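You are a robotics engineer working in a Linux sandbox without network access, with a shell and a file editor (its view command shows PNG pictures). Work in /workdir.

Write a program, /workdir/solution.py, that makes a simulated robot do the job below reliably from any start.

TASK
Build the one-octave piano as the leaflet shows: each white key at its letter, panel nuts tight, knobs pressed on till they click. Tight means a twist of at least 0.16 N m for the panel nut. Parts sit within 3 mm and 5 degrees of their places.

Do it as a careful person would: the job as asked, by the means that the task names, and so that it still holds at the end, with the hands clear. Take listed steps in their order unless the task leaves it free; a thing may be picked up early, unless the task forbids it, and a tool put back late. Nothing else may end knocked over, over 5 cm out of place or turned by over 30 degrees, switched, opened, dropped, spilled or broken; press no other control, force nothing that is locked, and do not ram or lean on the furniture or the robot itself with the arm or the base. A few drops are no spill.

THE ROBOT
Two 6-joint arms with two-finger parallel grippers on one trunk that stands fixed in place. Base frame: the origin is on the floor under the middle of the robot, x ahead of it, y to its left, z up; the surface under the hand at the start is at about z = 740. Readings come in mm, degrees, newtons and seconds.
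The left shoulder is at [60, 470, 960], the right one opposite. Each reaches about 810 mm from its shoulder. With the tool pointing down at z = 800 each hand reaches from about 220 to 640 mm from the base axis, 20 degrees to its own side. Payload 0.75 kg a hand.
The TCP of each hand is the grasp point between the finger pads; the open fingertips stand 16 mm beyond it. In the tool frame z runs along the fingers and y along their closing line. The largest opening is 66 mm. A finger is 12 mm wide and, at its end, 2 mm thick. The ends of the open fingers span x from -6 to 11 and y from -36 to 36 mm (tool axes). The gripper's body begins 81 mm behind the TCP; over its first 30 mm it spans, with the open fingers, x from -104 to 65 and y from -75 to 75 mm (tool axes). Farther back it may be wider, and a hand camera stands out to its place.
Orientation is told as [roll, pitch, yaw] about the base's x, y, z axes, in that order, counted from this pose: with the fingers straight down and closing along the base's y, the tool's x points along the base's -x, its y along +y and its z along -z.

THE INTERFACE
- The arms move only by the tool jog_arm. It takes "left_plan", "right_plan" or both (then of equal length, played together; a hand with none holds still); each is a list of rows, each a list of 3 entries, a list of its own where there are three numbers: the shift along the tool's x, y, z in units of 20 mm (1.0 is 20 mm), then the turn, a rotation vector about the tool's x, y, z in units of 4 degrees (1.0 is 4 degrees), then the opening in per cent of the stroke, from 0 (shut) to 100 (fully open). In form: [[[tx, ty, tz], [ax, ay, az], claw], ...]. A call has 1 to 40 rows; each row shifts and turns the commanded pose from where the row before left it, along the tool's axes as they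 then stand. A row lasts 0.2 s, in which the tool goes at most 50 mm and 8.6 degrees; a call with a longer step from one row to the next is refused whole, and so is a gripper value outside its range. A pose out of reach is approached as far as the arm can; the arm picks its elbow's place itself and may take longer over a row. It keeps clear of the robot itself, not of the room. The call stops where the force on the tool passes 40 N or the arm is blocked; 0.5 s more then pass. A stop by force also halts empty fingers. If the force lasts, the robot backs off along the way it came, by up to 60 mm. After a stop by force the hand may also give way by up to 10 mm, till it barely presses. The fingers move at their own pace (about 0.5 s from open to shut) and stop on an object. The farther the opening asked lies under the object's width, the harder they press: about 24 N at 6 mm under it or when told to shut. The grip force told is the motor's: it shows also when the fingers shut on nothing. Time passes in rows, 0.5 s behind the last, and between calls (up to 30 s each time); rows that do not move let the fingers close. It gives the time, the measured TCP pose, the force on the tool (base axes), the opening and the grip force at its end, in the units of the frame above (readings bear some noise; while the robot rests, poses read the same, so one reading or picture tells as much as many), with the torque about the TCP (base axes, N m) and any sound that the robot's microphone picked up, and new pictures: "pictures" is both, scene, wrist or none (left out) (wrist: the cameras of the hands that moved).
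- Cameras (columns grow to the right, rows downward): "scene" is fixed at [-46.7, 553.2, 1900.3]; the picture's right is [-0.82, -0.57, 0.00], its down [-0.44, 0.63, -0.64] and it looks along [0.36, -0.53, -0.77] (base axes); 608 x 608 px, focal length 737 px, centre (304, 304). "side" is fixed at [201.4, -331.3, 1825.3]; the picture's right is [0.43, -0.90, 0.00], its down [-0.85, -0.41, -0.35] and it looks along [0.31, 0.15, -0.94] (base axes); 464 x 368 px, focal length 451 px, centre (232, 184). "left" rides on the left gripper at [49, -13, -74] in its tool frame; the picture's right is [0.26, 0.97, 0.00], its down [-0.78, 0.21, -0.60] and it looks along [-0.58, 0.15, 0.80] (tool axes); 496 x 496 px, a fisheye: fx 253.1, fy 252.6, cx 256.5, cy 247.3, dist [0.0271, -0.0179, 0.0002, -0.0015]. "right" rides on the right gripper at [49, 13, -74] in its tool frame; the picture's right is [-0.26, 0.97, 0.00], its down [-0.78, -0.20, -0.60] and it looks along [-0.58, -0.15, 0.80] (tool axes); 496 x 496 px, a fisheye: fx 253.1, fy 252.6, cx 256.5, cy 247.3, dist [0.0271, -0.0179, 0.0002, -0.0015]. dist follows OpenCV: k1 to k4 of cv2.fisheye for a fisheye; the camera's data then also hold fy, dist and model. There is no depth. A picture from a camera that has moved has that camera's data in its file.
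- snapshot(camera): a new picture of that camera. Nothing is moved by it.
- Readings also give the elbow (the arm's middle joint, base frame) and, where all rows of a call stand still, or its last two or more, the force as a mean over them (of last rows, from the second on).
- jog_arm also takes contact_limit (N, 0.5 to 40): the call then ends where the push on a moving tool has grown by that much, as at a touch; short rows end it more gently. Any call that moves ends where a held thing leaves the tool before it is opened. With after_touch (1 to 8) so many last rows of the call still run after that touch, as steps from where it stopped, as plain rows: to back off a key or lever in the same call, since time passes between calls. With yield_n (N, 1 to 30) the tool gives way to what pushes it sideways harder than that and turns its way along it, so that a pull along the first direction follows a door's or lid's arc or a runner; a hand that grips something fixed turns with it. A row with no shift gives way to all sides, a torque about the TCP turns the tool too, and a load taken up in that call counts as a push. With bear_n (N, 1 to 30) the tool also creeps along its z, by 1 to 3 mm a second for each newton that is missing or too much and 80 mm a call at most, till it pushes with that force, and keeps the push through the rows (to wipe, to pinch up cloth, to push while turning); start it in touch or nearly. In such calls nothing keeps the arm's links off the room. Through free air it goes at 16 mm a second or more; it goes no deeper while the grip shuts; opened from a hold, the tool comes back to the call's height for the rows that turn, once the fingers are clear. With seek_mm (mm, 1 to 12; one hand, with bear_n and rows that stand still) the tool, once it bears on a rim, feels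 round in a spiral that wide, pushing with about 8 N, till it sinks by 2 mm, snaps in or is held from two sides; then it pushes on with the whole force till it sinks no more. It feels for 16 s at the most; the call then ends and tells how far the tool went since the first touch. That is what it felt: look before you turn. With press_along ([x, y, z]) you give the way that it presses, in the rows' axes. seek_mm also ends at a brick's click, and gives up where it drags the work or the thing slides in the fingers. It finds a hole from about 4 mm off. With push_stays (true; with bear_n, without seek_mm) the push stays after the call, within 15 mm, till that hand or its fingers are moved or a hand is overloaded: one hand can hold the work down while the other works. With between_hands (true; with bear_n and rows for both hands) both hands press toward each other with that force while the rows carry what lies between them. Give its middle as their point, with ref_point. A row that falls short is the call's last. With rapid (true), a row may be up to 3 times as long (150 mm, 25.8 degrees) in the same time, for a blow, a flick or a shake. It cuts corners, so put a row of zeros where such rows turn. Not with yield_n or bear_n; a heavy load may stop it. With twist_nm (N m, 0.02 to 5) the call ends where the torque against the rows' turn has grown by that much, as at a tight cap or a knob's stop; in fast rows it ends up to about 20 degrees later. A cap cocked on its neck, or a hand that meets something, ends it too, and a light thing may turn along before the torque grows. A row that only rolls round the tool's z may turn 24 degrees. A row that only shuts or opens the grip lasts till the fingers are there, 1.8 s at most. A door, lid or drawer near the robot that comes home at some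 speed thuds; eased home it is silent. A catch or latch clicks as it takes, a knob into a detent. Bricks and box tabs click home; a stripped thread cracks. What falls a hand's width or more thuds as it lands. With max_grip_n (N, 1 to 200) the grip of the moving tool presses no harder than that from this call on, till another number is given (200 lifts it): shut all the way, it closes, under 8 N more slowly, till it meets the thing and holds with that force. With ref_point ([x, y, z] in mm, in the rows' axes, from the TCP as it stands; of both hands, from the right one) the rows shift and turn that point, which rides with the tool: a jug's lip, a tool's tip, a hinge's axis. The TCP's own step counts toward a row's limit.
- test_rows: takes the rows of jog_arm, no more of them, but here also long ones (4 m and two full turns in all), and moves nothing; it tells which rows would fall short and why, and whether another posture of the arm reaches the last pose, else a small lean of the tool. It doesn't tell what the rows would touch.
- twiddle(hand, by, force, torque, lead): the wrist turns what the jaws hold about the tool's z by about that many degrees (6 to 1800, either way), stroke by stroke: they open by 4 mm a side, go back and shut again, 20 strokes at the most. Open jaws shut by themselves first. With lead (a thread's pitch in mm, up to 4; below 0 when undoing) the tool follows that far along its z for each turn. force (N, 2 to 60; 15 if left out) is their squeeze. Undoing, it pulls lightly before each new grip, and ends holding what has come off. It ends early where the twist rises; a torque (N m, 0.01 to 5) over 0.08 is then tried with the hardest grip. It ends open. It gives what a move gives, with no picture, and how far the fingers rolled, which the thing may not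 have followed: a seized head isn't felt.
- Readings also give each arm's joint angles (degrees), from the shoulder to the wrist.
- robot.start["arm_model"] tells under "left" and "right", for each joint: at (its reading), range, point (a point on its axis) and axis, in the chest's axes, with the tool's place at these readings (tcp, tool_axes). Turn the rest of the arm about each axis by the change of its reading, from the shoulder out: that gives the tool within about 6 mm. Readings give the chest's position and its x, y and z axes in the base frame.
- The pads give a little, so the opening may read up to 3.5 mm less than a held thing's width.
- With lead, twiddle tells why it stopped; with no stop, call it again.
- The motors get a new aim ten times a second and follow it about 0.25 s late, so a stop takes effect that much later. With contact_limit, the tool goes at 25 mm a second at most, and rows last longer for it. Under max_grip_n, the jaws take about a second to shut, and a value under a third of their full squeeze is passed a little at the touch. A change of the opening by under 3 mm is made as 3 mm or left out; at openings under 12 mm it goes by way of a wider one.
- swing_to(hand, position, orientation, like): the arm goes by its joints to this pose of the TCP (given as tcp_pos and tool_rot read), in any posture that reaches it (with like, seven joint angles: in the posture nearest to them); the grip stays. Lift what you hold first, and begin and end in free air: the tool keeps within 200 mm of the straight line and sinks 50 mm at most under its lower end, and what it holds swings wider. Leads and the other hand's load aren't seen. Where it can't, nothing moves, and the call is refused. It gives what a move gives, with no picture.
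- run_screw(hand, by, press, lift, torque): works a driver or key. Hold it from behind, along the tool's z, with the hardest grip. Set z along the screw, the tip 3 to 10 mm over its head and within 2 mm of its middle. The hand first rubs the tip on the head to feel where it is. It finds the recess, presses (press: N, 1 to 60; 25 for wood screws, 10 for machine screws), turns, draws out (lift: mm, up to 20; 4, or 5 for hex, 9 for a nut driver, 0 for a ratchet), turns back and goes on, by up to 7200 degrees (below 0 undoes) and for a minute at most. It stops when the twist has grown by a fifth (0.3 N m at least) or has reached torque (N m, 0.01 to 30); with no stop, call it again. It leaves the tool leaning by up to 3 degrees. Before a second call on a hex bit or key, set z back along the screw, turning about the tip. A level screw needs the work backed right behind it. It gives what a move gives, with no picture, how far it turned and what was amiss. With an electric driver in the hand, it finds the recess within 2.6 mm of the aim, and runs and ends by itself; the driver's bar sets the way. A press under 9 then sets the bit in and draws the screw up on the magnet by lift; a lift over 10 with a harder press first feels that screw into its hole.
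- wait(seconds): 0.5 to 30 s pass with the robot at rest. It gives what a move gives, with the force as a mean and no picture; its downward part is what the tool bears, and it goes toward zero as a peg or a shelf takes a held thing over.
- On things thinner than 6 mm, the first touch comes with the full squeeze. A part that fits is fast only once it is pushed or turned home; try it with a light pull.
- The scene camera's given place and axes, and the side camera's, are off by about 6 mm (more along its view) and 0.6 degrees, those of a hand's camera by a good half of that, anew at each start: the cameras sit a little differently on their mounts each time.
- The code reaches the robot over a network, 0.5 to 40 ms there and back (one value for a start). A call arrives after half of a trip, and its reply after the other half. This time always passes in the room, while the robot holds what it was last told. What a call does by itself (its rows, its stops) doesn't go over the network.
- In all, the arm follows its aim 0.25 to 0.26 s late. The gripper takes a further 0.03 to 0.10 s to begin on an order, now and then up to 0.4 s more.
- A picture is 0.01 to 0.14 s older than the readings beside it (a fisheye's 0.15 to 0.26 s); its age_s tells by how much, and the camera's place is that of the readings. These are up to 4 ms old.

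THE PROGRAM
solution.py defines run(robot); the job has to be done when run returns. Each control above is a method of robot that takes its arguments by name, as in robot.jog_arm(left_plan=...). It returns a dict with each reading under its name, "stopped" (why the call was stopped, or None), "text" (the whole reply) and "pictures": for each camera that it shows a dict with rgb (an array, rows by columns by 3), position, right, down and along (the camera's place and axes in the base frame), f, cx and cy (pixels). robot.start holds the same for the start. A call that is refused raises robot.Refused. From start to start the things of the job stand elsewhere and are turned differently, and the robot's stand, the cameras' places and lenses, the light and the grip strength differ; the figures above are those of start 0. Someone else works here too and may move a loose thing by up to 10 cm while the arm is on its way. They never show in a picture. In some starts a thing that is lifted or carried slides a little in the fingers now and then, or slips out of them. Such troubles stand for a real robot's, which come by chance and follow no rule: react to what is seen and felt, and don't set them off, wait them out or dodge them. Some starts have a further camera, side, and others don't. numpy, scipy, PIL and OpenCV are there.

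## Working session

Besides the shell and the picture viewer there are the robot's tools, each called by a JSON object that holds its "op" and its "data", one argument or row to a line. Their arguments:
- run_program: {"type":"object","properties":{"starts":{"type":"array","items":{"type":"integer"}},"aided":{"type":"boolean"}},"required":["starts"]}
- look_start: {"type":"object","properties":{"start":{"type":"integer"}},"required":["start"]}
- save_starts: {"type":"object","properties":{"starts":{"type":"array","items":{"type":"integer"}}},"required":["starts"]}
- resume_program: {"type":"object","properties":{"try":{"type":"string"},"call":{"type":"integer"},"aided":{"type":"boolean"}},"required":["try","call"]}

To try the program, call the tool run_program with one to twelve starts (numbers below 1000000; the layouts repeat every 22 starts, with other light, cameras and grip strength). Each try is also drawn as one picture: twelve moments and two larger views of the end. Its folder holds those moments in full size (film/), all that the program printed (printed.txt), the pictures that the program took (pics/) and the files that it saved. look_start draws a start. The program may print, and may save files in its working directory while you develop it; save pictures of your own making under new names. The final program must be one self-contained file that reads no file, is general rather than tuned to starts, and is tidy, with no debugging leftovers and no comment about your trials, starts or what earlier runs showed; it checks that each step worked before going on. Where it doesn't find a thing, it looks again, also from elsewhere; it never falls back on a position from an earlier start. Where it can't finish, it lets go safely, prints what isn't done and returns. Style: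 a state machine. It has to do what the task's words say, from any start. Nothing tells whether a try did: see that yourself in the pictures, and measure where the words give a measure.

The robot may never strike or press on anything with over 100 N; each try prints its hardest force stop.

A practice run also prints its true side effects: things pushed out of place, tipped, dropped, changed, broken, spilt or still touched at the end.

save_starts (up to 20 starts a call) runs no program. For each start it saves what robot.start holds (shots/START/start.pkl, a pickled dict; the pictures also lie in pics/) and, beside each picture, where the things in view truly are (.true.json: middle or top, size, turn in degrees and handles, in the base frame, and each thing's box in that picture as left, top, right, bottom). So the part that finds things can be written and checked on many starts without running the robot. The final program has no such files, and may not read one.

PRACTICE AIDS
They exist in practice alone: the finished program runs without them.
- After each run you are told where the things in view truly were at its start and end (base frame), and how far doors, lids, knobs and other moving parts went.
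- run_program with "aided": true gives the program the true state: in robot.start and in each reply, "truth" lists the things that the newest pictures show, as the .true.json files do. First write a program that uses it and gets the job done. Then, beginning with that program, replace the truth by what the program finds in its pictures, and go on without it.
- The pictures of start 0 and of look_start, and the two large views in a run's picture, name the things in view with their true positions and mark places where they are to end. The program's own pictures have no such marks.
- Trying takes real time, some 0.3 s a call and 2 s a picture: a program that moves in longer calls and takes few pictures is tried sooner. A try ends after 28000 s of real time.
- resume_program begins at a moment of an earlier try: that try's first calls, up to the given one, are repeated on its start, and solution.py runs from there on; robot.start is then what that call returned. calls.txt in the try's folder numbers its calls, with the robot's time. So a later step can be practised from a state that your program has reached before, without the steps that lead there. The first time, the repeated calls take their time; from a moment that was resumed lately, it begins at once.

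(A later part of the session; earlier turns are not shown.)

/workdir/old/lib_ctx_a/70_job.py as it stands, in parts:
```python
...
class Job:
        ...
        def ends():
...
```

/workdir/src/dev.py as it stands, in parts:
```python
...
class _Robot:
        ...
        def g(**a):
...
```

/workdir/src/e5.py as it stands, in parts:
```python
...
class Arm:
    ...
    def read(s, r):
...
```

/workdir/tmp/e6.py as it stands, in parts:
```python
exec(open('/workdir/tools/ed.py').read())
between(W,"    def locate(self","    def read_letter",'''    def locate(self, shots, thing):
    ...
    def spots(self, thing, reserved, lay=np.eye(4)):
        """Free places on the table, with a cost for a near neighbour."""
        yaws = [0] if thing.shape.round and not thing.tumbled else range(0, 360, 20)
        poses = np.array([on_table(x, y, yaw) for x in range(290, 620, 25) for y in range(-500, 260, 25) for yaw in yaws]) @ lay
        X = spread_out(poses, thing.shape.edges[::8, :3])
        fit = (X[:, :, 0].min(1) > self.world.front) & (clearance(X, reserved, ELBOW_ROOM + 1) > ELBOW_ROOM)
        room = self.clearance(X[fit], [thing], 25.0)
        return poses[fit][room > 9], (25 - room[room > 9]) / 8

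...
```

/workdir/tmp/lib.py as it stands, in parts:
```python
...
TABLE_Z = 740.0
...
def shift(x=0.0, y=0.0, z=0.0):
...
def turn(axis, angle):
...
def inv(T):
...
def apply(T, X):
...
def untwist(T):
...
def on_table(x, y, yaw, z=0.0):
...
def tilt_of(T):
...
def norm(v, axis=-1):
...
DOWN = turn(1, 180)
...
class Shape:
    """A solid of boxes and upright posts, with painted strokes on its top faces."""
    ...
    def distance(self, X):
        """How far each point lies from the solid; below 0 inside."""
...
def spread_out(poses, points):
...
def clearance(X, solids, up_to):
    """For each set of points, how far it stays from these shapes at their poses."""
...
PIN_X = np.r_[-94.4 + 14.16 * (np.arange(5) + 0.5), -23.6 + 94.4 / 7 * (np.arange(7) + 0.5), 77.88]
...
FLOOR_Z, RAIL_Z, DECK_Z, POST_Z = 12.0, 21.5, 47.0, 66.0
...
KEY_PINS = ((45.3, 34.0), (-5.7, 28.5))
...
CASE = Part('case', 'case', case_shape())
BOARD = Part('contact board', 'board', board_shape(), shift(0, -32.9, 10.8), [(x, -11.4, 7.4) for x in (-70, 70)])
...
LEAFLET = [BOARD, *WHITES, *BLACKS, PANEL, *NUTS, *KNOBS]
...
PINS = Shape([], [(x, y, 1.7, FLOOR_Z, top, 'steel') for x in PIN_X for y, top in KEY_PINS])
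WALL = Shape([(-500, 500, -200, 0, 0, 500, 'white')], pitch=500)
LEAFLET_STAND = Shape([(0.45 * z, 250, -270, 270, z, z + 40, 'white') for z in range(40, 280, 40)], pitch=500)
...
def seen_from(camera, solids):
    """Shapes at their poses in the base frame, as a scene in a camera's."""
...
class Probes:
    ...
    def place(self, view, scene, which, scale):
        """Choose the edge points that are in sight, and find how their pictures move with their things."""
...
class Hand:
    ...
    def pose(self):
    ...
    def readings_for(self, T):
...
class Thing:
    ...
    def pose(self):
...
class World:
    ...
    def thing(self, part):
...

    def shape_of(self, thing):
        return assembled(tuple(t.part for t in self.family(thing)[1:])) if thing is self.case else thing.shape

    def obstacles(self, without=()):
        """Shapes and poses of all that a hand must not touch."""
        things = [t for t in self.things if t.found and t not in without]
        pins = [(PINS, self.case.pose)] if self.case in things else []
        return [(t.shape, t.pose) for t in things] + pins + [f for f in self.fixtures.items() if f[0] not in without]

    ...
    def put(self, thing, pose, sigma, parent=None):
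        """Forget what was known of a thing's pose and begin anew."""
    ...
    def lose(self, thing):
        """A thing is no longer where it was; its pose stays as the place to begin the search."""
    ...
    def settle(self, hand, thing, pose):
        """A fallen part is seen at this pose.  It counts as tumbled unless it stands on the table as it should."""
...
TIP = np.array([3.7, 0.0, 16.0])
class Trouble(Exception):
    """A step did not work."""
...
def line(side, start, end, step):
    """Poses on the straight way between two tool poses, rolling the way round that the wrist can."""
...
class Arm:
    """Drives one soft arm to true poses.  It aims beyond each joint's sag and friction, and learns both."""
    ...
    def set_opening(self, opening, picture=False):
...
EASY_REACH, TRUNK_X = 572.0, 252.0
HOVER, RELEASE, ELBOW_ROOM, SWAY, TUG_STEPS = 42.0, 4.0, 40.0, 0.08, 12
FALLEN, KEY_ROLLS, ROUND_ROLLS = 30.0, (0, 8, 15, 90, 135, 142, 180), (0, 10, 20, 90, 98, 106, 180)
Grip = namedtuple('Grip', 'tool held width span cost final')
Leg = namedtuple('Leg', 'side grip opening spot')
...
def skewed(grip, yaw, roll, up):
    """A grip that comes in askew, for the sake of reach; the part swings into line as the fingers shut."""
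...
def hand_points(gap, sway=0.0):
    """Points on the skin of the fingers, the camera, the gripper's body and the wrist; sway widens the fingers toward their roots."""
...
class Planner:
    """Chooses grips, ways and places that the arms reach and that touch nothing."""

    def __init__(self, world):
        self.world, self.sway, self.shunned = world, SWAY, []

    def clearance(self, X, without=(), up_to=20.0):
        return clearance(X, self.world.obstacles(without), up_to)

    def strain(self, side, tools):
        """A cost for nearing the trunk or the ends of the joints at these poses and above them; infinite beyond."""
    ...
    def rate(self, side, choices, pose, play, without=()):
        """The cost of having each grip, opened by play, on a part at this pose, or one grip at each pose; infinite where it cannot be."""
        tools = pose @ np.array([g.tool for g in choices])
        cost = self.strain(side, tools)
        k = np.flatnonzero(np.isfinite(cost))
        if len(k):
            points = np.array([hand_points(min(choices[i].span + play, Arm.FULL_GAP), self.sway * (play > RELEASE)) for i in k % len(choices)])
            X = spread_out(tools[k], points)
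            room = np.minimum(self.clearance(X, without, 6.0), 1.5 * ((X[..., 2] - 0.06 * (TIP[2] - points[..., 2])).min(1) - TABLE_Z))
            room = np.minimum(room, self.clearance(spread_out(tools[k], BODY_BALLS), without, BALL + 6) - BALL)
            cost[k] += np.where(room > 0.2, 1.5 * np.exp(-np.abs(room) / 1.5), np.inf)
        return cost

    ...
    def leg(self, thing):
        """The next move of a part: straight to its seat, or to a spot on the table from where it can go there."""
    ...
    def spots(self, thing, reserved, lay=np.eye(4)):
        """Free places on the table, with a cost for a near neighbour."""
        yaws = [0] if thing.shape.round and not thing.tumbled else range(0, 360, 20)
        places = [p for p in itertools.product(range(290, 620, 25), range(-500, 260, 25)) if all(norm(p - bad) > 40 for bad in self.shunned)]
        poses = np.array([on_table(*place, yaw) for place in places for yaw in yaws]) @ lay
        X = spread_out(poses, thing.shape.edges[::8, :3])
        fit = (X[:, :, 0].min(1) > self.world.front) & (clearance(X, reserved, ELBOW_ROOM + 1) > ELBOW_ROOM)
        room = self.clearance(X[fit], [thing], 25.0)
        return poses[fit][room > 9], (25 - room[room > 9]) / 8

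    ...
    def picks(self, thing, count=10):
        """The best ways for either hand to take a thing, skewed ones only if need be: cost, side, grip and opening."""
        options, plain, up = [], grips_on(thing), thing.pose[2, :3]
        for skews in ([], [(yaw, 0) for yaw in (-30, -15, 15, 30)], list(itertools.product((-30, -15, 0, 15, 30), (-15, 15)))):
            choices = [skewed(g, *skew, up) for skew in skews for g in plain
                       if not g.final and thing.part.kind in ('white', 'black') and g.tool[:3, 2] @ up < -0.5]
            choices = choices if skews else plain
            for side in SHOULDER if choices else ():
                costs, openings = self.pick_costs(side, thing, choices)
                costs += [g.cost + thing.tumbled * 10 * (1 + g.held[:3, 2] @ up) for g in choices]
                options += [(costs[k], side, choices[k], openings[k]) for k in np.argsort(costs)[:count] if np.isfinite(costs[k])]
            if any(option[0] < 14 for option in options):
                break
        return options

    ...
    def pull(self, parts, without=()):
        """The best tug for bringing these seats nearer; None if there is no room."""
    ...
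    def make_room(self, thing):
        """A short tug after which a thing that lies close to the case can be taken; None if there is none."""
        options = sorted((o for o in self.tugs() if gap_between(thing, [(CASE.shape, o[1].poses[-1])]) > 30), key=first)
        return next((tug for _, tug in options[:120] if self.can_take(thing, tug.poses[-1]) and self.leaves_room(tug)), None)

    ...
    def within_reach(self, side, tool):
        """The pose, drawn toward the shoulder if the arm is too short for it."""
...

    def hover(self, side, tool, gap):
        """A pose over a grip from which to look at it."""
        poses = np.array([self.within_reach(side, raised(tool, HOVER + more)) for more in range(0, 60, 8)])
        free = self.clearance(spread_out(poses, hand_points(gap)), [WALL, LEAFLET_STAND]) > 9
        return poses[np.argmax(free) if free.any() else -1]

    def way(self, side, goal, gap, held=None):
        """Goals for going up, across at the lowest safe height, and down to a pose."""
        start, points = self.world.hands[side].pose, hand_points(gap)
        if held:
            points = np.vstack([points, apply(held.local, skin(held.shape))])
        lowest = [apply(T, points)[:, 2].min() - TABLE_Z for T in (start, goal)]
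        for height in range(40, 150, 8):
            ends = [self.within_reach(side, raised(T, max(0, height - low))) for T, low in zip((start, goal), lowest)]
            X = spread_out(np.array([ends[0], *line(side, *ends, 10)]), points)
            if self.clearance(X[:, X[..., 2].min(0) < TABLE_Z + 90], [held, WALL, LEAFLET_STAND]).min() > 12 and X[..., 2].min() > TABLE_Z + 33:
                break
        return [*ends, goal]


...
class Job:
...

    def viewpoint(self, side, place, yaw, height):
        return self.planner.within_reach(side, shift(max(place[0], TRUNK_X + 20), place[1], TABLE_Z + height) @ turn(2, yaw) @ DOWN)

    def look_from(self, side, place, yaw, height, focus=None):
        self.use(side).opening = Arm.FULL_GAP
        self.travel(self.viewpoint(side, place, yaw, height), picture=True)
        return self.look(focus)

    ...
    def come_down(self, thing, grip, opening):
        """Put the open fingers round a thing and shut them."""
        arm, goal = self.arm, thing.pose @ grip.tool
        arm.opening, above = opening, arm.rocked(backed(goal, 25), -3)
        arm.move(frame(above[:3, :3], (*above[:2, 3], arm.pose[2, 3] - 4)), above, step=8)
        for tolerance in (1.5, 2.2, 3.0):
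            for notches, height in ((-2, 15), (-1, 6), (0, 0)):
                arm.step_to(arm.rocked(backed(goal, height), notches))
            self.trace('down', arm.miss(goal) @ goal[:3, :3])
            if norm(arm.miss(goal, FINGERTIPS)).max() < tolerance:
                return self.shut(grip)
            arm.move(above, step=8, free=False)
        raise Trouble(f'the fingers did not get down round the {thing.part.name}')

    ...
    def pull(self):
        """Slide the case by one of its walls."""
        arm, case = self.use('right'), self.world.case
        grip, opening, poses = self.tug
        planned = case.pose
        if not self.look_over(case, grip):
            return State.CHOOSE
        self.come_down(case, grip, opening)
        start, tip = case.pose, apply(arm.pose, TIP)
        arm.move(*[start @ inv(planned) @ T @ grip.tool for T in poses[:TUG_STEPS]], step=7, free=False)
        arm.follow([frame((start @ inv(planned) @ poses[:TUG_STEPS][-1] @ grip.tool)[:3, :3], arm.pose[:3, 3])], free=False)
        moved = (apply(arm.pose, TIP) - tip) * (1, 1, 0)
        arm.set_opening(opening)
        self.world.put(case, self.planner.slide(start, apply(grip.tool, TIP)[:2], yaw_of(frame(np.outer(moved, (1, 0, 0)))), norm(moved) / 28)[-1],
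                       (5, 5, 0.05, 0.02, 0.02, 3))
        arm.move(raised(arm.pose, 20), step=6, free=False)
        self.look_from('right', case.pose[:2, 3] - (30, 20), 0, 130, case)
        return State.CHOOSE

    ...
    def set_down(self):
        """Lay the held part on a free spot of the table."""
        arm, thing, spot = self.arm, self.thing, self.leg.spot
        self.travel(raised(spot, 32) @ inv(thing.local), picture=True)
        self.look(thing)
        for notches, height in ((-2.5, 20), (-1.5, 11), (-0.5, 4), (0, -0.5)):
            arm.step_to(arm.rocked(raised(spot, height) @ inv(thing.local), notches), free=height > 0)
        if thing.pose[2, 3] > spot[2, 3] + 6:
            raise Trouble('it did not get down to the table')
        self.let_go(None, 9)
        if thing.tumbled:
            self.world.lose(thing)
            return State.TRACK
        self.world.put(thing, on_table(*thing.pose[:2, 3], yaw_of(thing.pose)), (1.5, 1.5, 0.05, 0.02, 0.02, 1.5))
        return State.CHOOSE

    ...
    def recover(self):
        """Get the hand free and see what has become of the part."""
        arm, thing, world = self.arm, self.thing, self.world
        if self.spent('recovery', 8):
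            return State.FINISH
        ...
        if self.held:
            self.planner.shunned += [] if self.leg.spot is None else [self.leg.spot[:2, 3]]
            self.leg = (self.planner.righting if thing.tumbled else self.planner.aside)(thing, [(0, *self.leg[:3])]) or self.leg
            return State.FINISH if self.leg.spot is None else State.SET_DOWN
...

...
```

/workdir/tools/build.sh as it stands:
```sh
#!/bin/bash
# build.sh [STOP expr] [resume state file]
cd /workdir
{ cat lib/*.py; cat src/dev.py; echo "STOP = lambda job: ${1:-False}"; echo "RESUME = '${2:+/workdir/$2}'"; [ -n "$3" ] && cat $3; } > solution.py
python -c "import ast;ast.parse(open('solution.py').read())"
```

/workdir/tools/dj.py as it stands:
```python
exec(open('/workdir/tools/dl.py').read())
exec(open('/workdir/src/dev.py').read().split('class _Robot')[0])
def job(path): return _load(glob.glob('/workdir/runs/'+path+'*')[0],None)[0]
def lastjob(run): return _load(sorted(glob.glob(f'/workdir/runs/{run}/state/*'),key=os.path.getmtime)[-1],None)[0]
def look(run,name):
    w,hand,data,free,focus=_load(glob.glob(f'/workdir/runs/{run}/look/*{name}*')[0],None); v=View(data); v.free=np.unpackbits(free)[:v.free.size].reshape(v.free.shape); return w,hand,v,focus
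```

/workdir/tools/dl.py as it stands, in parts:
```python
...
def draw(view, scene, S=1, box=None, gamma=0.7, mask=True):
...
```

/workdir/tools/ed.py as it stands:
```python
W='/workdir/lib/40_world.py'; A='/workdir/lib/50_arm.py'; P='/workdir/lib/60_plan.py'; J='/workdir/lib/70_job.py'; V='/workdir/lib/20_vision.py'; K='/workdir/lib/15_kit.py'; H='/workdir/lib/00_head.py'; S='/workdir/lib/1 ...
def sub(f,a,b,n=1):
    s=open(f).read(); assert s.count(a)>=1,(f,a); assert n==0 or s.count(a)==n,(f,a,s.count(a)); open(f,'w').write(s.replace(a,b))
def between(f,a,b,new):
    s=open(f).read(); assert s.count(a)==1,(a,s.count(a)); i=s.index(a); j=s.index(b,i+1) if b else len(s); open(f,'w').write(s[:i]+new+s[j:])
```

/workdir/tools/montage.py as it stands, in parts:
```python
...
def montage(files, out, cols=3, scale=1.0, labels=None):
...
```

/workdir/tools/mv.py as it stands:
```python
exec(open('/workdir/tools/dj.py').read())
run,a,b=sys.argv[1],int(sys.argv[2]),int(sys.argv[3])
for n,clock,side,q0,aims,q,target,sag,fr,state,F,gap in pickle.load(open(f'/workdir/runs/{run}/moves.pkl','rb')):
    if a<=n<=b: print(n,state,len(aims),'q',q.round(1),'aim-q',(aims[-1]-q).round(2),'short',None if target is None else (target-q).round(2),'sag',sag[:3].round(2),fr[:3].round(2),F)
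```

View /workdir/runs/037_start30/film.png

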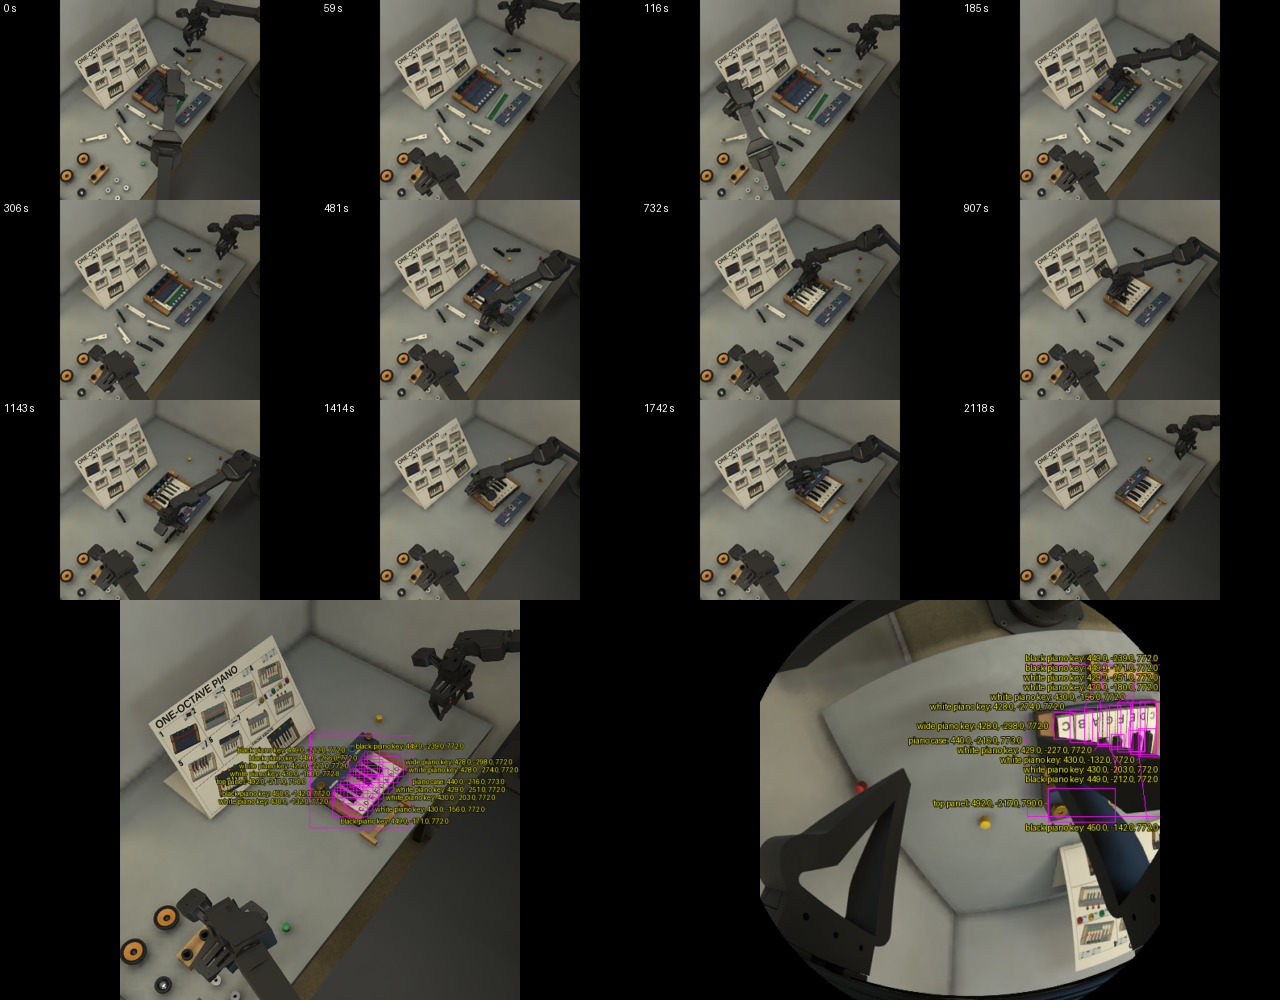

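```bash
cd /workdir; cat > tmp/e.py <<'E'
exec(open('/workdir/tools/ed.py').read())
sub(P,'''    def hover(self, side, tool, gap):''','''    def dodge(self, X):
        """The least shift that keeps these points off the wall and the leaflet."""
        dodge = np.zeros(3)
        for shape, step in ((WALL, (0, 4, 0)), (LEAFLET_STAND, (-4, 0, 0))):
            while clearance((X + dodge).reshape(1, -1, 3), [f for f in self.world.fixtures.items() if f[0] is shape], 10.0) < 8:
                dodge += step
        return shift(*dodge)

    def viewpoint(self, side, place, yaw, height):
        """A pose from which to look down, as near to this place as the arm, the trunk and the room allow."""
        tool = self.within_reach(side, shift(max(place[0], TRUNK_X + 20), place[1], TABLE_Z + height) @ turn(2, yaw) @ DOWN)
        return self.dodge(apply(tool, hand_points(Arm.FULL_GAP))) @ tool

    def hover(self, side, tool, gap):''')
sub(P,'''        return [*ends, goal]''','''        dodge = self.dodge(X)
        return [ends[0], *[self.within_reach(side, dodge @ T) for T in ends if dodge[:3, 3].any()], ends[1], goal]''')
between(J,"    def viewpoint(self, side, place, yaw, height):","    def look_from(","")
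sub(J,"self.viewpoint(","self.planner.viewpoint(",0)
E
python tmp/e.py; cat > tmp/t9.py <<'E'
exec(open('/workdir/tools/dj.py').read())
ims=[]
for run,ns in (('037_start21',('0062_026','0066_028','0081_029')),('037_start28',('0066_025','0070_027','0072_029'))):
    for n in ns:
        w,h,v,f=look(run,n); w.look(h,v,f); t=w.thing(BOARD)
        if not t.found: t=lastjob(run).world.thing(BOARD)
        ims.append(draw(v,seen_from(h.camera,[(t.shape,t.pose)]),1,(0,30,496,400),mask=False))
    print(untwist(inv(w.case.pose@BOARD.seat)@t.pose))
montage(ims,'/workdir/tmp/a.png',3)
E
python tmp/t9.py
```

```text
[  2.14  -4.44   6.68 -15.01  -0.19  -0.21]
[ -1.36  -5.16   6.82 -16.24   0.04  -0.54]
```

View /workdir/tmp/a.png

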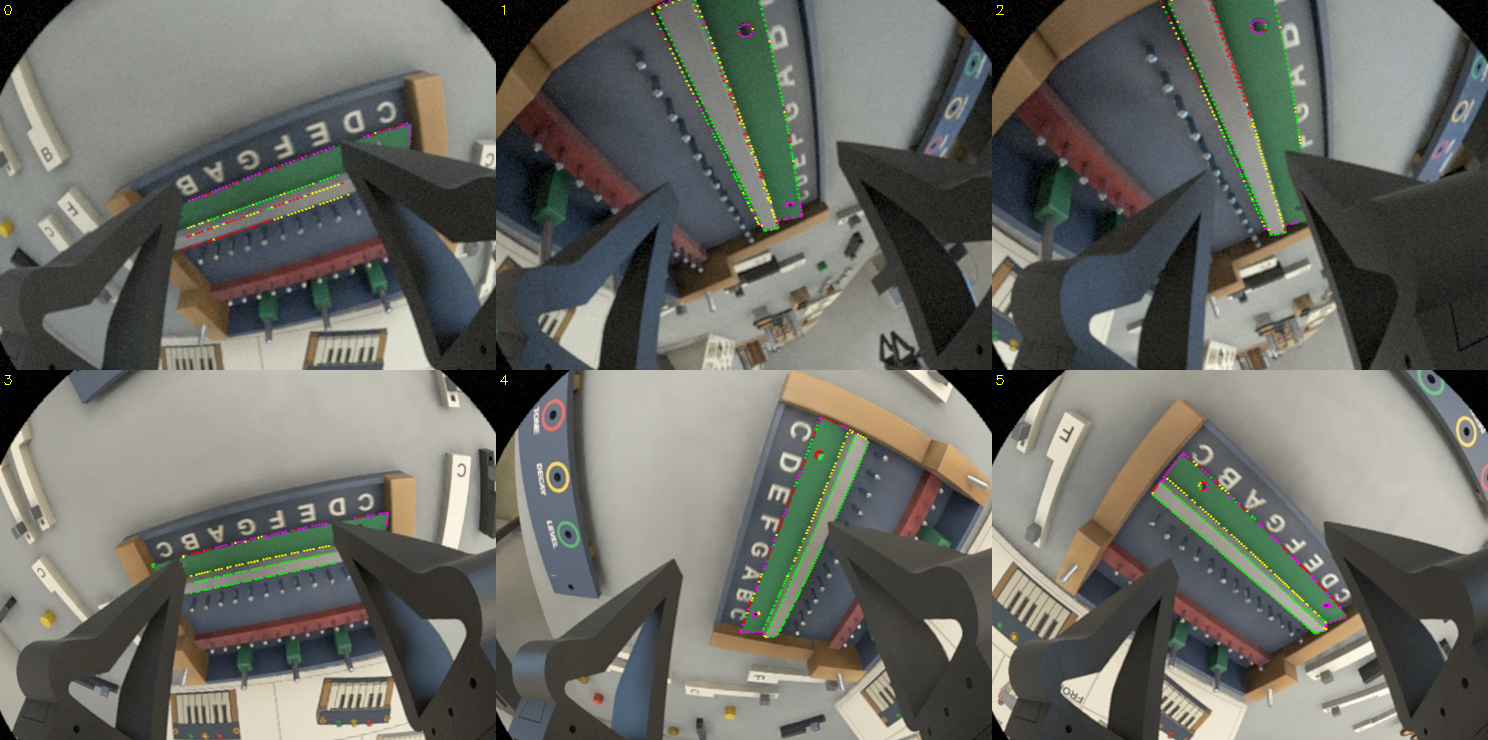

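```bash
cd /workdir; python tools/mv.py 037_start21 66 78 | cut -c1-230
```

```text
66 PICK 8 q [ 22.1  61.9  39.7  29.2  87.6 -78.4] aim-q [ 0.05 -0.22 -1.24  0.25  0.47  0.08] short [ 0.21  0.09 -0.33  0.04  0.34  0.2 ] sag [-0.02 -1.07 -0.52] [0.14 0.75 0.39] [-7.8, -3.3, 0.5]
67 PICK 5 q [ 23.   63.5  39.8  27.4  84.4 -78.7] aim-q [-0.14 -0.66 -0.48  0.17  0.09 -0.02] short [-0.16 -0.37 -0.31  0.04  0.19  0.05] sag [ 0.02 -1.05 -0.58] [0.13 0.76 0.42] [-3.5, -1.7, 1.1]
68 PICK 2 q [ 22.8  64.2  39.8  27.9  84.  -79. ] aim-q [-0.22 -0.49 -0.56  0.41  0.21 -0.16] short [-0.11 -0.1   0.01  0.19  0.26 -0.1 ] sag [ 0.02 -1.11 -0.64] [0.13 0.73 0.39] [-3.4, -0.8, 1.5]
69 PICK 2 q [ 22.6  65.   39.4  28.6  84.4 -79.3] aim-q [-0.22 -0.34 -0.68  0.26  0.09 -0.23] short [-0.08  0.07  0.35 -0.01 -0.14 -0.15] sag [-0.   -1.13 -0.64] [0.13 0.73 0.39] [-10.0, -4.1, 3.9]
70 PICK 2 q [ 22.3  65.4  38.9  29.6  84.8 -79.7] aim-q [-0.06  0.32 -0.8  -0.13  0.1  -0.05] short [ 0.09  0.71  0.14 -0.39 -0.1   0.07] sag [-0.02 -1.12 -0.58] [0.14 0.73 0.37] [-8.4, -3.5, 9.6]
71 PICK 5 q [ 22.6  63.7  39.5  27.7  84.9 -78.7] aim-q [ 0.32 -2.37 -0.36 -0.34 -0.02  0.14] short [ 0.2  -0.52 -0.06 -0.34 -0.14  0.09] sag [-0.02 -1.12 -0.58] [0.14 0.73 0.37] [10.2, 4.0, -2.8]
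72 PICK 2 q [ 22.8  63.7  41.4  27.9  83.6 -79.4] aim-q [-0.01  0.01 -1.86  0.43  0.77  0.16] short [-0.14  0.4  -1.65  0.17  0.77  0.28] sag [-0.02 -1.12 -0.58] [0.14 0.73 0.37] [-8.2, -3.3, 1.9]
73 PICK 2 q [ 22.5  64.6  41.   28.7  83.7 -80. ] aim-q [-0.09  0.22 -2.26  0.19  0.86  0.43] short [ 0.08  0.51 -1.26 -0.12  0.6   0.48] sag [-0.04 -1.05 -0.68] [0.13 0.76 0.32] [-8.2, -2.9, 0.5]
74 PICK 2 q [ 22.3  65.8  38.7  29.3  85.2 -79.4] aim-q [ 0.03  0.34 -0.9   0.15 -0.01  0.06] short [ 0.15  0.32  0.33 -0.09 -0.45 -0.22] sag [-0.01 -0.84 -0.8 ] [0.11 0.85 0.43] [-11.3, -5.9, 9.1]
75 PICK 5 q [ 22.7  63.6  39.7  27.6  84.8 -78.6] aim-q [ 0.22 -2.1  -0.72 -0.21  0.15  0.3 ] short [ 0.11 -0.41 -0.35 -0.2  -0.05  0.02] sag [-0.01 -0.84 -0.8 ] [0.11 0.85 0.43] [9.1, 3.6, -3.0]
76 PICK 2 q [ 22.7  64.3  39.6  27.7  84.5 -78.9] aim-q [-0.11 -0.15 -0.75  0.53  0.12 -0.04] short [-0.02 -0.16  0.13  0.3  -0.03 -0.2 ] sag [-0.01 -0.84 -0.8 ] [0.11 0.85 0.43] [-0.6, -0.9, 1.3]
77 PICK 2 q [ 22.6  65.   40.2  28.6  84.2 -79.6] aim-q [-0.17  0.13 -0.91  0.34  0.29  0.23] short [-0.05  0.16 -0.54  0.03  0.14  0.12] sag [-0.01 -0.87 -0.8 ] [0.11 0.84 0.43] [1.3, 0.1, 3.5]
78 PICK 2 q [ 22.3  66.1  38.3  29.4  85.7 -79.5] aim-q [-0.04  0.06 -0.47  0.1  -0.44  0.12] short [ 0.1   0.05  0.72 -0.21 -0.88 -0.11] sag [-0.01 -0.84 -0.8 ] [0.12 0.85 0.39] [-12.3, -6.3, 10.3]
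```

```bash
cd /workdir; cat > tmp/t10.py <<'E'
exec(open('/workdir/tools/dj.py').read())
j=job('037_start21/state/0079_RECOVER'); w=j.world; t=j.thing; g=j.leg.grip; h=w.hands['right']
P=hand_points(j.leg.opening)
for name,T in (('plan',t.pose@g.tool),('actual',h.pose)):
    X=apply(T,P)
    print(name,apply(inv(w.case.pose)@T,[TIP+(0,12,0),TIP-(0,12,0)]).round(1).tolist())
    for (shape,pose) in w.obstacles():
        d=shape.distance(apply(inv(pose),X))
        if d.min()<6: print('   ',shape is PINS,shape is CASE.shape,shape is BOARD.shape,d.min().round(1),P[d.argmin()])
    Y=apply(inv(T)@w.case.pose,PINS.posts[:,(0,1,4)]); print(Y[(np.abs(Y[:,0])<30)&(np.abs(Y[:,1])<35)])
E
python tmp/t10.py
```

```text
plan [[31.8, -39.1, 23.1], [31.9, -15.9, 16.8]]
    False True False 2.2 [  8.7 -14.   16. ]
    False False True 1.5 [ 8.7 12.2 16. ]
    True False False -1.1 [  2.73 -19.46   3.  ]
[[-21.94 -18.72  12.5 ]
 [ -9.72 -18.78   6.8 ]
 [  2.51 -18.84   1.11]
 [ 14.73 -18.89  -4.58]
 [ 26.96 -18.95 -10.27]]
actual [[32.9, -36.4, 39.6], [33.1, -13.1, 33.9]]
    True False False 5.2 [  8.7 -14.   16. ]
[[-28.44 -20.01  33.88]
 [-16.08 -20.17  28.49]
 [ -3.72 -20.33  23.09]
 [  8.63 -20.49  17.7 ]
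 [ 20.99 -20.65  12.3 ]]
```

```bash
cd /workdir; cat > tmp/e.py <<'E'
exec(open('/workdir/tools/ed.py').read())
# (a)
sub(K,"WALL = Shape(","PIN_ROWS = Shape([(PIN_X[0] - 1.7, PIN_X[-1] + 1.7, y - 1.7, y + 1.7, FLOOR_Z, top, 'steel') for y, top in KEY_PINS])\nWALL = Shape(")
sub(W,"        pins = [(PINS, self.case.pose)] if self.case in things else []","        pins = [(PIN_ROWS if any(t.tumbled for t in things) else PINS, self.case.pose)] if self.case in things else []")
# (b)
sub(P,'''        places = [p for p in itertools.product(range(290, 620, 25), range(-500, 260, 25)) if all(norm(p - bad) > 40 for bad in self.shunned)]
        poses = np.array([on_table(*place, yaw) for place in places for yaw in yaws]) @ lay
''','''        poses = np.array([on_table(x, y, yaw) for x in range(290, 620, 25) for y in range(-500, 260, 25) for yaw in yaws]) @ lay
''')
sub(P,'''        cost = self.strain(side, tools)
        k = np.flatnonzero(np.isfinite(cost))
''','''        cost = self.strain(side, tools)
        for failed in self.failures:
            cost += 12 * np.exp(-(((tools - failed)[:, :3] / (0.35, 0.35, 0.35, 35)) ** 2).sum((1, 2)))
        k = np.flatnonzero(np.isfinite(cost))
''')
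sub(P,"self.world, self.sway, self.shunned = world, SWAY, []","self.world, self.sway, self.failures = world, SWAY, []")
sub(P,'''    """Chooses grips, ways and places that the arms reach and that touch nothing."""''','''    """Chooses grips, ways and places that the arms reach and that touch nothing; it shuns poses that a hand has failed to get to."""''')
sub(J,"            self.planner.shunned += [] if self.leg.spot is None else [self.leg.spot[:2, 3]]\n","")
sub(J,'''        raise Trouble(f'the fingers did not get down round the {thing.part.name}')''','''        self.planner.failures.append(goal)
        raise Trouble(f'the fingers did not get down round the {thing.part.name}')''')
sub(J,'''            raise Trouble('it did not get down to the table')''','''            self.planner.failures.append(spot @ self.leg.grip.held)
            raise Trouble('it did not get down to the table')''')
# (d)
sub(P,'''        for skews in ([], [(yaw, 0) for yaw in (-30, -15, 15, 30)], list(itertools.product((-30, -15, 0, 15, 30), (-15, 15)))):
            choices = [skewed(g, *skew, up) for skew in skews for g in plain
                       if not g.final and thing.part.kind in ('white', 'black') and g.tool[:3, 2] @ up < -0.5]
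''','''        board = thing.part is BOARD and thing.tumbled
        for skews in ([], *(BOARD_SKEWS if board else KEY_SKEWS if thing.part.kind in ('white', 'black') else ())):
            choices = [skewed(g, *skew, up) for skew in skews for g in plain if (board or not g.final) and g.tool[:3, 2] @ up < -0.5]
''')
sub(P,"Grip = namedtuple(","KEY_SKEWS = [(yaw, 0) for yaw in (-30, -15, 15, 30)], [*itertools.product((-30, -15, 0, 15, 30), (-15, 15))]\nBOARD_SKEWS = [(0, -6), (0, 6)], [(0, -11), (0, 11)]\nGrip = namedtuple(")
# (c)
sub(P,'''        """A short tug after which a thing that lies close to the case can be taken; None if there is none."""
''','''        """A tug after which a thing that lies on the case or close to it can be taken; None if there is none."""
        if self.world.rides(thing):
            return self.pull(LEAFLET, [thing])
''')
sub(W,'''    def shape_of(self, thing):''','''    def rides(self, thing):
        """True if a fallen thing lies on the case."""
        middle = apply(inv(self.case.pose) @ thing.pose, thing.shape.middle)
        return thing.tumbled and thing.found and (np.abs(middle) < CASE.shape.hi)[:2].all()

    def shape_of(self, thing):''')
sub(J,'''        arm.set_opening(opening)
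        self.world.put(case,''','''        arm.set_opening(opening)
        if self.world.rides(self.thing):
            self.world.lose(self.thing)
        self.world.put(case,''')
E
python tmp/e.py; cat > tmp/t11.py <<'E'
exec(open('/workdir/tools/dj.py').read())
def show(j):
    t=j.thing; leg=j.planner.leg(t)
    print(leg and (leg.side,apply(leg.grip.tool,TIP),'tool tilt %.0f'%tilt_of(t.pose@leg.grip.tool@DOWN),'roll %.0f'%math.degrees(math.asin((t.pose@leg.grip.tool)[2,1])),leg.grip.span,leg.opening,None if leg.spot is None else leg.spot[:3,3]), len(j.planner.picks(t)))
    return leg
for s in ('037_start21/state/0063_CHOOSE','037_start28/state/0067_CHOOSE'):
    j=job(s); j.planner.failures=[]; print(s)
    for n in range(4):
        leg=show(j)
        if not leg: break
        j.planner.failures.append(j.thing.pose@leg.grip.tool)
    tug=j.planner.make_room(j.thing); print('tug',tug and (apply(tug.grip.tool,TIP),tug.poses[-1][:2,3],len(tug.poses)))
    if tug:
        T=tug.poses[:TUG_STEPS][-1]; j.thing.local=T@inv(j.world.case.pose)@j.thing.pose; j.world.case.local=T; j.planner.failures=[]; show(j)
# knob at the wall
j=job('037_start30/state/0930_RECOVER'); j.planner.failures=[]; w=j.world; t=j.thing; w.settle(w.hands['right'],t,on_table(407,-614.5,0)); leg=show(j)
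pl=j.planner; hv=pl.hover('right',t.pose@leg.grip.tool,66.); w.hands['right'].q=w.hands['right'].readings_for(pl.viewpoint('right',(407,-570),90,95))
way=pl.way('right',hv,66.); P=[w.hands['right'].pose]
for g in way: P+=line('right',P[-1],g,20)
print([g[:3,3].round() for g in way], spread_out(np.array(P),hand_points(66.))[...,1].min(1).round())
E
python tmp/t11.py
```

```text
037_start21/state/0063_CHOOSE
('right', array([15.  ,  8.9 ,  5.12]), 'tool tilt 14', 'roll -9', 14, np.float64(19.0), array([ 415., -150.,  740.])) 10
('right', array([15.  ,  8.9 ,  5.55]), 'tool tilt 18', 'roll 9', 14, np.float64(19.0), array([ 415., -125.,  740.])) 10
('right', array([-30.  ,   8.9 ,   5.97]), 'tool tilt 22', 'roll -9', 14, np.float64(19.0), array([ 415., -150.,  740.])) 10
('right', array([-30.  ,   8.9 ,   6.37]), 'tool tilt 27', 'roll 9', 14, np.float64(19.0), array([ 415., -125.,  740.])) 10
tug (array([-107.5 ,  -68.  ,   15.87]), array([ 488.98, -148.  ]), 19)
('right', array([0.  , 8.9 , 3.44]), 'tool tilt 16', 'roll -15', 12.4, np.float64(17.4), None) 10
037_start28/state/0067_CHOOSE
('right', array([45.  ,  8.9 ,  6.37]), 'tool tilt 27', 'roll 10', 14, np.float64(19.0), array([ 465., -125.,  740.])) 1
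('right', array([15.  ,  8.9 ,  7.11]), 'tool tilt 21', 'roll -5', 15, np.float64(20.0), array([ 465., -125.,  740.])) 11
('right', array([-0.  ,  8.9 ,  7.51]), 'tool tilt 26', 'roll 5', 15, np.float64(20.0), array([ 465., -125.,  740.])) 11
('right', array([45.  ,  8.9 ,  6.27]), 'tool tilt 11', 'roll -5', 15, np.float64(23.0), array([ 465., -125.,  740.])) 11
tug (array([-25.  , -79.9 ,  14.07]), array([ 506.43, -180.2 ]), 21)
('right', array([15.  ,  8.9 ,  3.44]), 'tool tilt 17', 'roll -16', 12.4, np.float64(17.4), None) 7
('right', array([0.  , 0.  , 7.54]), 'tool tilt 45', 'roll 0', 18.700000762939453, np.float64(30.700000762939453), array([ 515., -500.,  740.])) 1
[array([ 407., -550.,  835.]), array([ 407., -510.,  835.]), array([ 407., -566.,  803.]), array([ 407., -606.,  803.]), array([ 407., -606.,  803.])] [-615. -615. -602. -588. -575. -581. -586. -591. -595. -598. -601. -603. -604. -605. -605. -604. -603. -601. -598. -595. -591. -587. -582. -576. -583. -589. -595. -600. -604. -607. -610. -611. -612.
 -612. -611. -610. -608. -605. -601. -597. -593. -588. -582. -595. -609. -622. -622.]
```

```bash
cd /workdir; cat > src/fix1.py <<'E'
def PREPARE(job):
    job.planner.failures = []
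E
ls runs/037_start21/state | sed -n 4,9p; ls runs/037_start28/state | tail -14 | head -6; tools/build.sh "len(job.todo)<20 or _R.clock>900" runs/037_start21/state/0055_RECOVER.pkl src/fix1.py
```

```text
0052_FIT.pkl
0055_RECOVER.pkl
0057_TRACK.pkl
0063_CHOOSE.pkl
0063_PICK.pkl
0079_RECOVER.pkl
0052_CHOOSE.pkl
0052_PICK.pkl
0059_FIT.pkl
0062_RECOVER.pkl
0064_TRACK.pkl
0067_CHOOSE.pkl
```

{"op": "resume_program", "data": {
  "try": "037_start21",
  "call": 55
}}

```text
start 21: the program ran to its end; ended at 309 s after 45 calls; force stops 0; side effects: none; picture: runs/038_start21/film.png
truly, at the start (base frame, mm): piano case middle [558.0, -128.0, 773.0], turned -82.0 degrees; contact board middle [402.0, -105.0, 745.0], turned -89.0 degrees; white piano key middle [558.0, -358.0, 752.0], turned -87.0 degrees; white piano key middle [365.0, 34.0, 752.0], turned -92.0 degrees; white piano key middle [531.0, 124.0, 752.0], turned -88.0 degrees; white piano key middle [543.0, -297.0, 752.0], turned -78.0 degrees; white piano key middle [373.0, -367.0, 752.0], turned -89.0 degrees; white piano key middle [705.0, 118.0, 752.0], turned 108.0 degrees; white piano key middle [390.0, -301.0, 752.0], turned 92.0 degrees; wide piano key middle [584.0, 44.0, 752.0], turned -93.0 degrees; black piano key middle [555.0, 82.0, 752.0], turned -90.0 degrees; black piano key middle [316.0, 73.0, 752.0], turned -90.0 degrees; black piano key middle [559.0, -462.0, 752.0], turned -63.0 degrees; black piano key middle [367.0, 171.0, 752.0], turned 2.0 degrees; black piano key middle [419.0, -525.0, 752.0], turned 84.0 degrees; top panel middle [316.0, -124.0, 758.0], turned -93.0 degrees
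truly, at the end (base frame, mm): piano case middle [559.0, -128.0, 773.0], turned -82.0 degrees; contact board middle [526.0, -132.0, 755.0], turned -82.0 degrees; white piano key middle [558.0, -358.0, 752.0], turned -87.0 degrees; white piano key middle [365.0, 34.0, 752.0], turned -92.0 degrees; white piano key middle [531.0, 124.0, 752.0], turned -88.0 degrees; white piano key middle [543.0, -297.0, 752.0], turned -78.0 degrees; white piano key middle [373.0, -367.0, 752.0], turned -89.0 degrees; white piano key middle [705.0, 118.0, 752.0], turned 108.0 degrees; white piano key middle [390.0, -301.0, 752.0], turned 92.0 degrees; wide piano key middle [584.0, 44.0, 752.0], turned -93.0 degrees; black piano key middle [555.0, 82.0, 752.0], turned -90.0 degrees; black piano key middle [316.0, 73.0, 752.0], turned -90.0 degrees; black piano key middle [559.0, -462.0, 752.0], turned -63.0 degrees; black piano key middle [367.0, 171.0, 752.0], turned 2.0 degrees; black piano key middle [419.0, -525.0, 752.0], turned 84.0 degrees; top panel middle [316.0, -124.0, 758.0], turned -93.0 degrees
```

```bash
cd /workdir; python tools/lg.py 038_start21 55 110 'PICK|SET|FIT|TROUBLE|down|seated|located' | cut -c1-160; tools/build.sh "len(job.todo)<20 or _R.clock>900" runs/037_start28/state/0062_RECOVER.pkl src/fix1.py
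```

```text
60  located 1.4 (array([523.3, -132.2, 755.9]), 13.8, -81.9)
65  located 1.4 (array([523 , -132.5, 756.7]), 14.5, -81.8)
65 PICK contact board right tip [45 8.9 4.7] lean 5 head 0 span 14 open 19 [415 -100.]
70  down [0.1 -0.8 0.0]
72 SET_DOWN contact board 
79 PICK contact board right tip [0 8.9 3.9] lean -10 head 180 span 12 open 24 
85  down [0.7 -0.4 -0.3]
87 FIT contact board 
100  seated [-0.2 -0.4 0.2 0.1 0.1 0.1] 0.6/270
```

{"op": "resume_program", "data": {
  "try": "037_start28",
  "call": 62
}}

```text
start 28: the program ran to its end; ended at 278 s after 41 calls; force stops 0; side effects: none; picture: runs/039_start28/film.png
truly, at the start (base frame, mm): piano case middle [628.0, -118.0, 773.0], turned -91.0 degrees; contact board middle [498.0, -181.0, 745.0], turned -94.0 degrees; white piano key middle [572.0, -371.0, 752.0], turned -82.0 degrees; white piano key middle [413.0, 36.0, 752.0], turned -89.0 degrees; white piano key middle [631.0, 157.0, 752.0], turned -108.0 degrees; white piano key middle [646.0, -313.0, 752.0], turned -87.0 degrees; white piano key middle [423.0, -367.0, 752.0], turned -89.0 degrees; white piano key middle [643.0, 291.0, 752.0], turned 88.0 degrees; white piano key middle [420.0, -323.0, 752.0], turned -93.0 degrees; wide piano key middle [582.0, 35.0, 752.0], turned -96.0 degrees; black piano key middle [558.0, 85.0, 752.0], turned 96.0 degrees; black piano key middle [429.0, 77.0, 752.0], turned -84.0 degrees; black piano key middle [720.0, -464.0, 752.0], turned -40.0 degrees; black piano key middle [478.0, 184.0, 752.0], turned -176.0 degrees; black piano key middle [547.0, -539.0, 752.0], turned -168.0 degrees; top panel middle [364.0, -117.0, 758.0], turned -81.0 degrees
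truly, at the end (base frame, mm): piano case middle [610.0, -138.0, 773.0], turned -91.0 degrees; contact board middle [577.0, -138.0, 755.0], turned -91.0 degrees; white piano key middle [572.0, -371.0, 752.0], turned -82.0 degrees; white piano key middle [413.0, 36.0, 752.0], turned -89.0 degrees; white piano key middle [631.0, 157.0, 752.0], turned -108.0 degrees; white piano key middle [646.0, -313.0, 752.0], turned -87.0 degrees; white piano key middle [423.0, -367.0, 752.0], turned -89.0 degrees; white piano key middle [643.0, 291.0, 752.0], turned 88.0 degrees; white piano key middle [420.0, -323.0, 752.0], turned -93.0 degrees; wide piano key middle [582.0, 35.0, 752.0], turned -96.0 degrees; black piano key middle [558.0, 85.0, 752.0], turned 96.0 degrees; black piano key middle [429.0, 77.0, 752.0], turned -84.0 degrees; black piano key middle [720.0, -464.0, 752.0], turned -40.0 degrees; black piano key middle [478.0, 184.0, 752.0], turned -176.0 degrees; black piano key middle [547.0, -539.0, 752.0], turned -168.0 degrees; top panel middle [364.0, -117.0, 758.0], turned -81.0 degrees
```

```bash
cd /workdir; python tools/lg.py 039_start28 55 110 'PICK|SET|FIT|TROUBLE|down|seated|located|PULL' | cut -c1-160; tools/build.sh "_R.clock>3200" runs/037_start30/state/0922_RECOVER.pkl src/fix1.py
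```

```text
67  located 1.6 (array([573.9, -135.2, 757.1]), 16.3, -91.0)
67 PICK contact board right tip [15 8.9 7.1] lean -20 head 180 span 15 open 20 [465 -125.]
74  down [0.2 -0.6 0.8]
76 SET_DOWN contact board 
83 PICK contact board right tip [15 8.9 4.3] lean -15 head 180 span 12 open 24 
88  down [1.0 -0 0.0]
90 FIT contact board 
103  seated [0.1 -0.3 0.0 0.0 -0.2 0.1] 0.6/265
```

{"op": "resume_program", "data": {
  "try": "037_start30",
  "call": 922
}}

```text
start 30: the program ran to its end; ended at 2103 s after 18 calls; force stops 0; side effects: none; picture: runs/040_start30/film.png
truly, at the start (base frame, mm): piano case middle [539.0, -140.0, 773.0], turned -90.0 degrees; contact board middle [399.0, -130.0, 745.0], turned -84.0 degrees; white piano key middle [525.0, -360.0, 752.0], turned -106.0 degrees; white piano key middle [394.0, 38.0, 752.0], turned -81.0 degrees; white piano key middle [519.0, 173.0, 752.0], turned -106.0 degrees; white piano key middle [571.0, -301.0, 752.0], turned 86.0 degrees; white piano key middle [334.0, -373.0, 752.0], turned -88.0 degrees; white piano key middle [609.0, 279.0, 752.0], turned -39.0 degrees; white piano key middle [375.0, -320.0, 752.0], turned -84.0 degrees; wide piano key middle [554.0, 33.0, 752.0], turned -88.0 degrees; black piano key middle [593.0, 98.0, 752.0], turned -111.0 degrees; black piano key middle [359.0, 103.0, 752.0], turned -89.0 degrees; black piano key middle [616.0, -456.0, 752.0], turned -101.0 degrees; black piano key middle [387.0, 159.0, 752.0], turned -82.0 degrees; black piano key middle [551.0, -519.0, 752.0], turned -51.0 degrees; top panel middle [315.0, -158.0, 758.0], turned -94.0 degrees
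truly, at the end (base frame, mm): piano case middle [440.0, -216.0, 773.0], turned -91.0 degrees; contact board middle [408.0, -215.0, 755.0], turned -91.0 degrees; white piano key middle [430.0, -132.0, 772.0], turned -92.0 degrees; white piano key middle [430.0, -156.0, 772.0], turned -91.0 degrees; white piano key middle [430.0, -180.0, 772.0], turned -91.0 degrees; white piano key middle [430.0, -203.0, 772.0], turned -91.0 degrees; white piano key middle [429.0, -227.0, 772.0], turned -92.0 degrees; white piano key middle [429.0, -251.0, 772.0], turned -91.0 degrees; white piano key middle [428.0, -274.0, 772.0], turned -92.0 degrees; wide piano key middle [428.0, -298.0, 772.0], turned -91.0 degrees; black piano key middle [449.0, -266.0, 772.0], turned -91.0 degrees; black piano key middle [449.0, -212.0, 772.0], turned -91.0 degrees; black piano key middle [449.0, -171.0, 772.0], turned -91.0 degrees; black piano key middle [449.0, -239.0, 772.0], turned -91.0 degrees; black piano key middle [450.0, -142.0, 772.0], turned -91.0 degrees; top panel middle [492.0, -217.0, 790.0], turned -91.0 degrees
Not done: red knob, yellow knob, green knob
```

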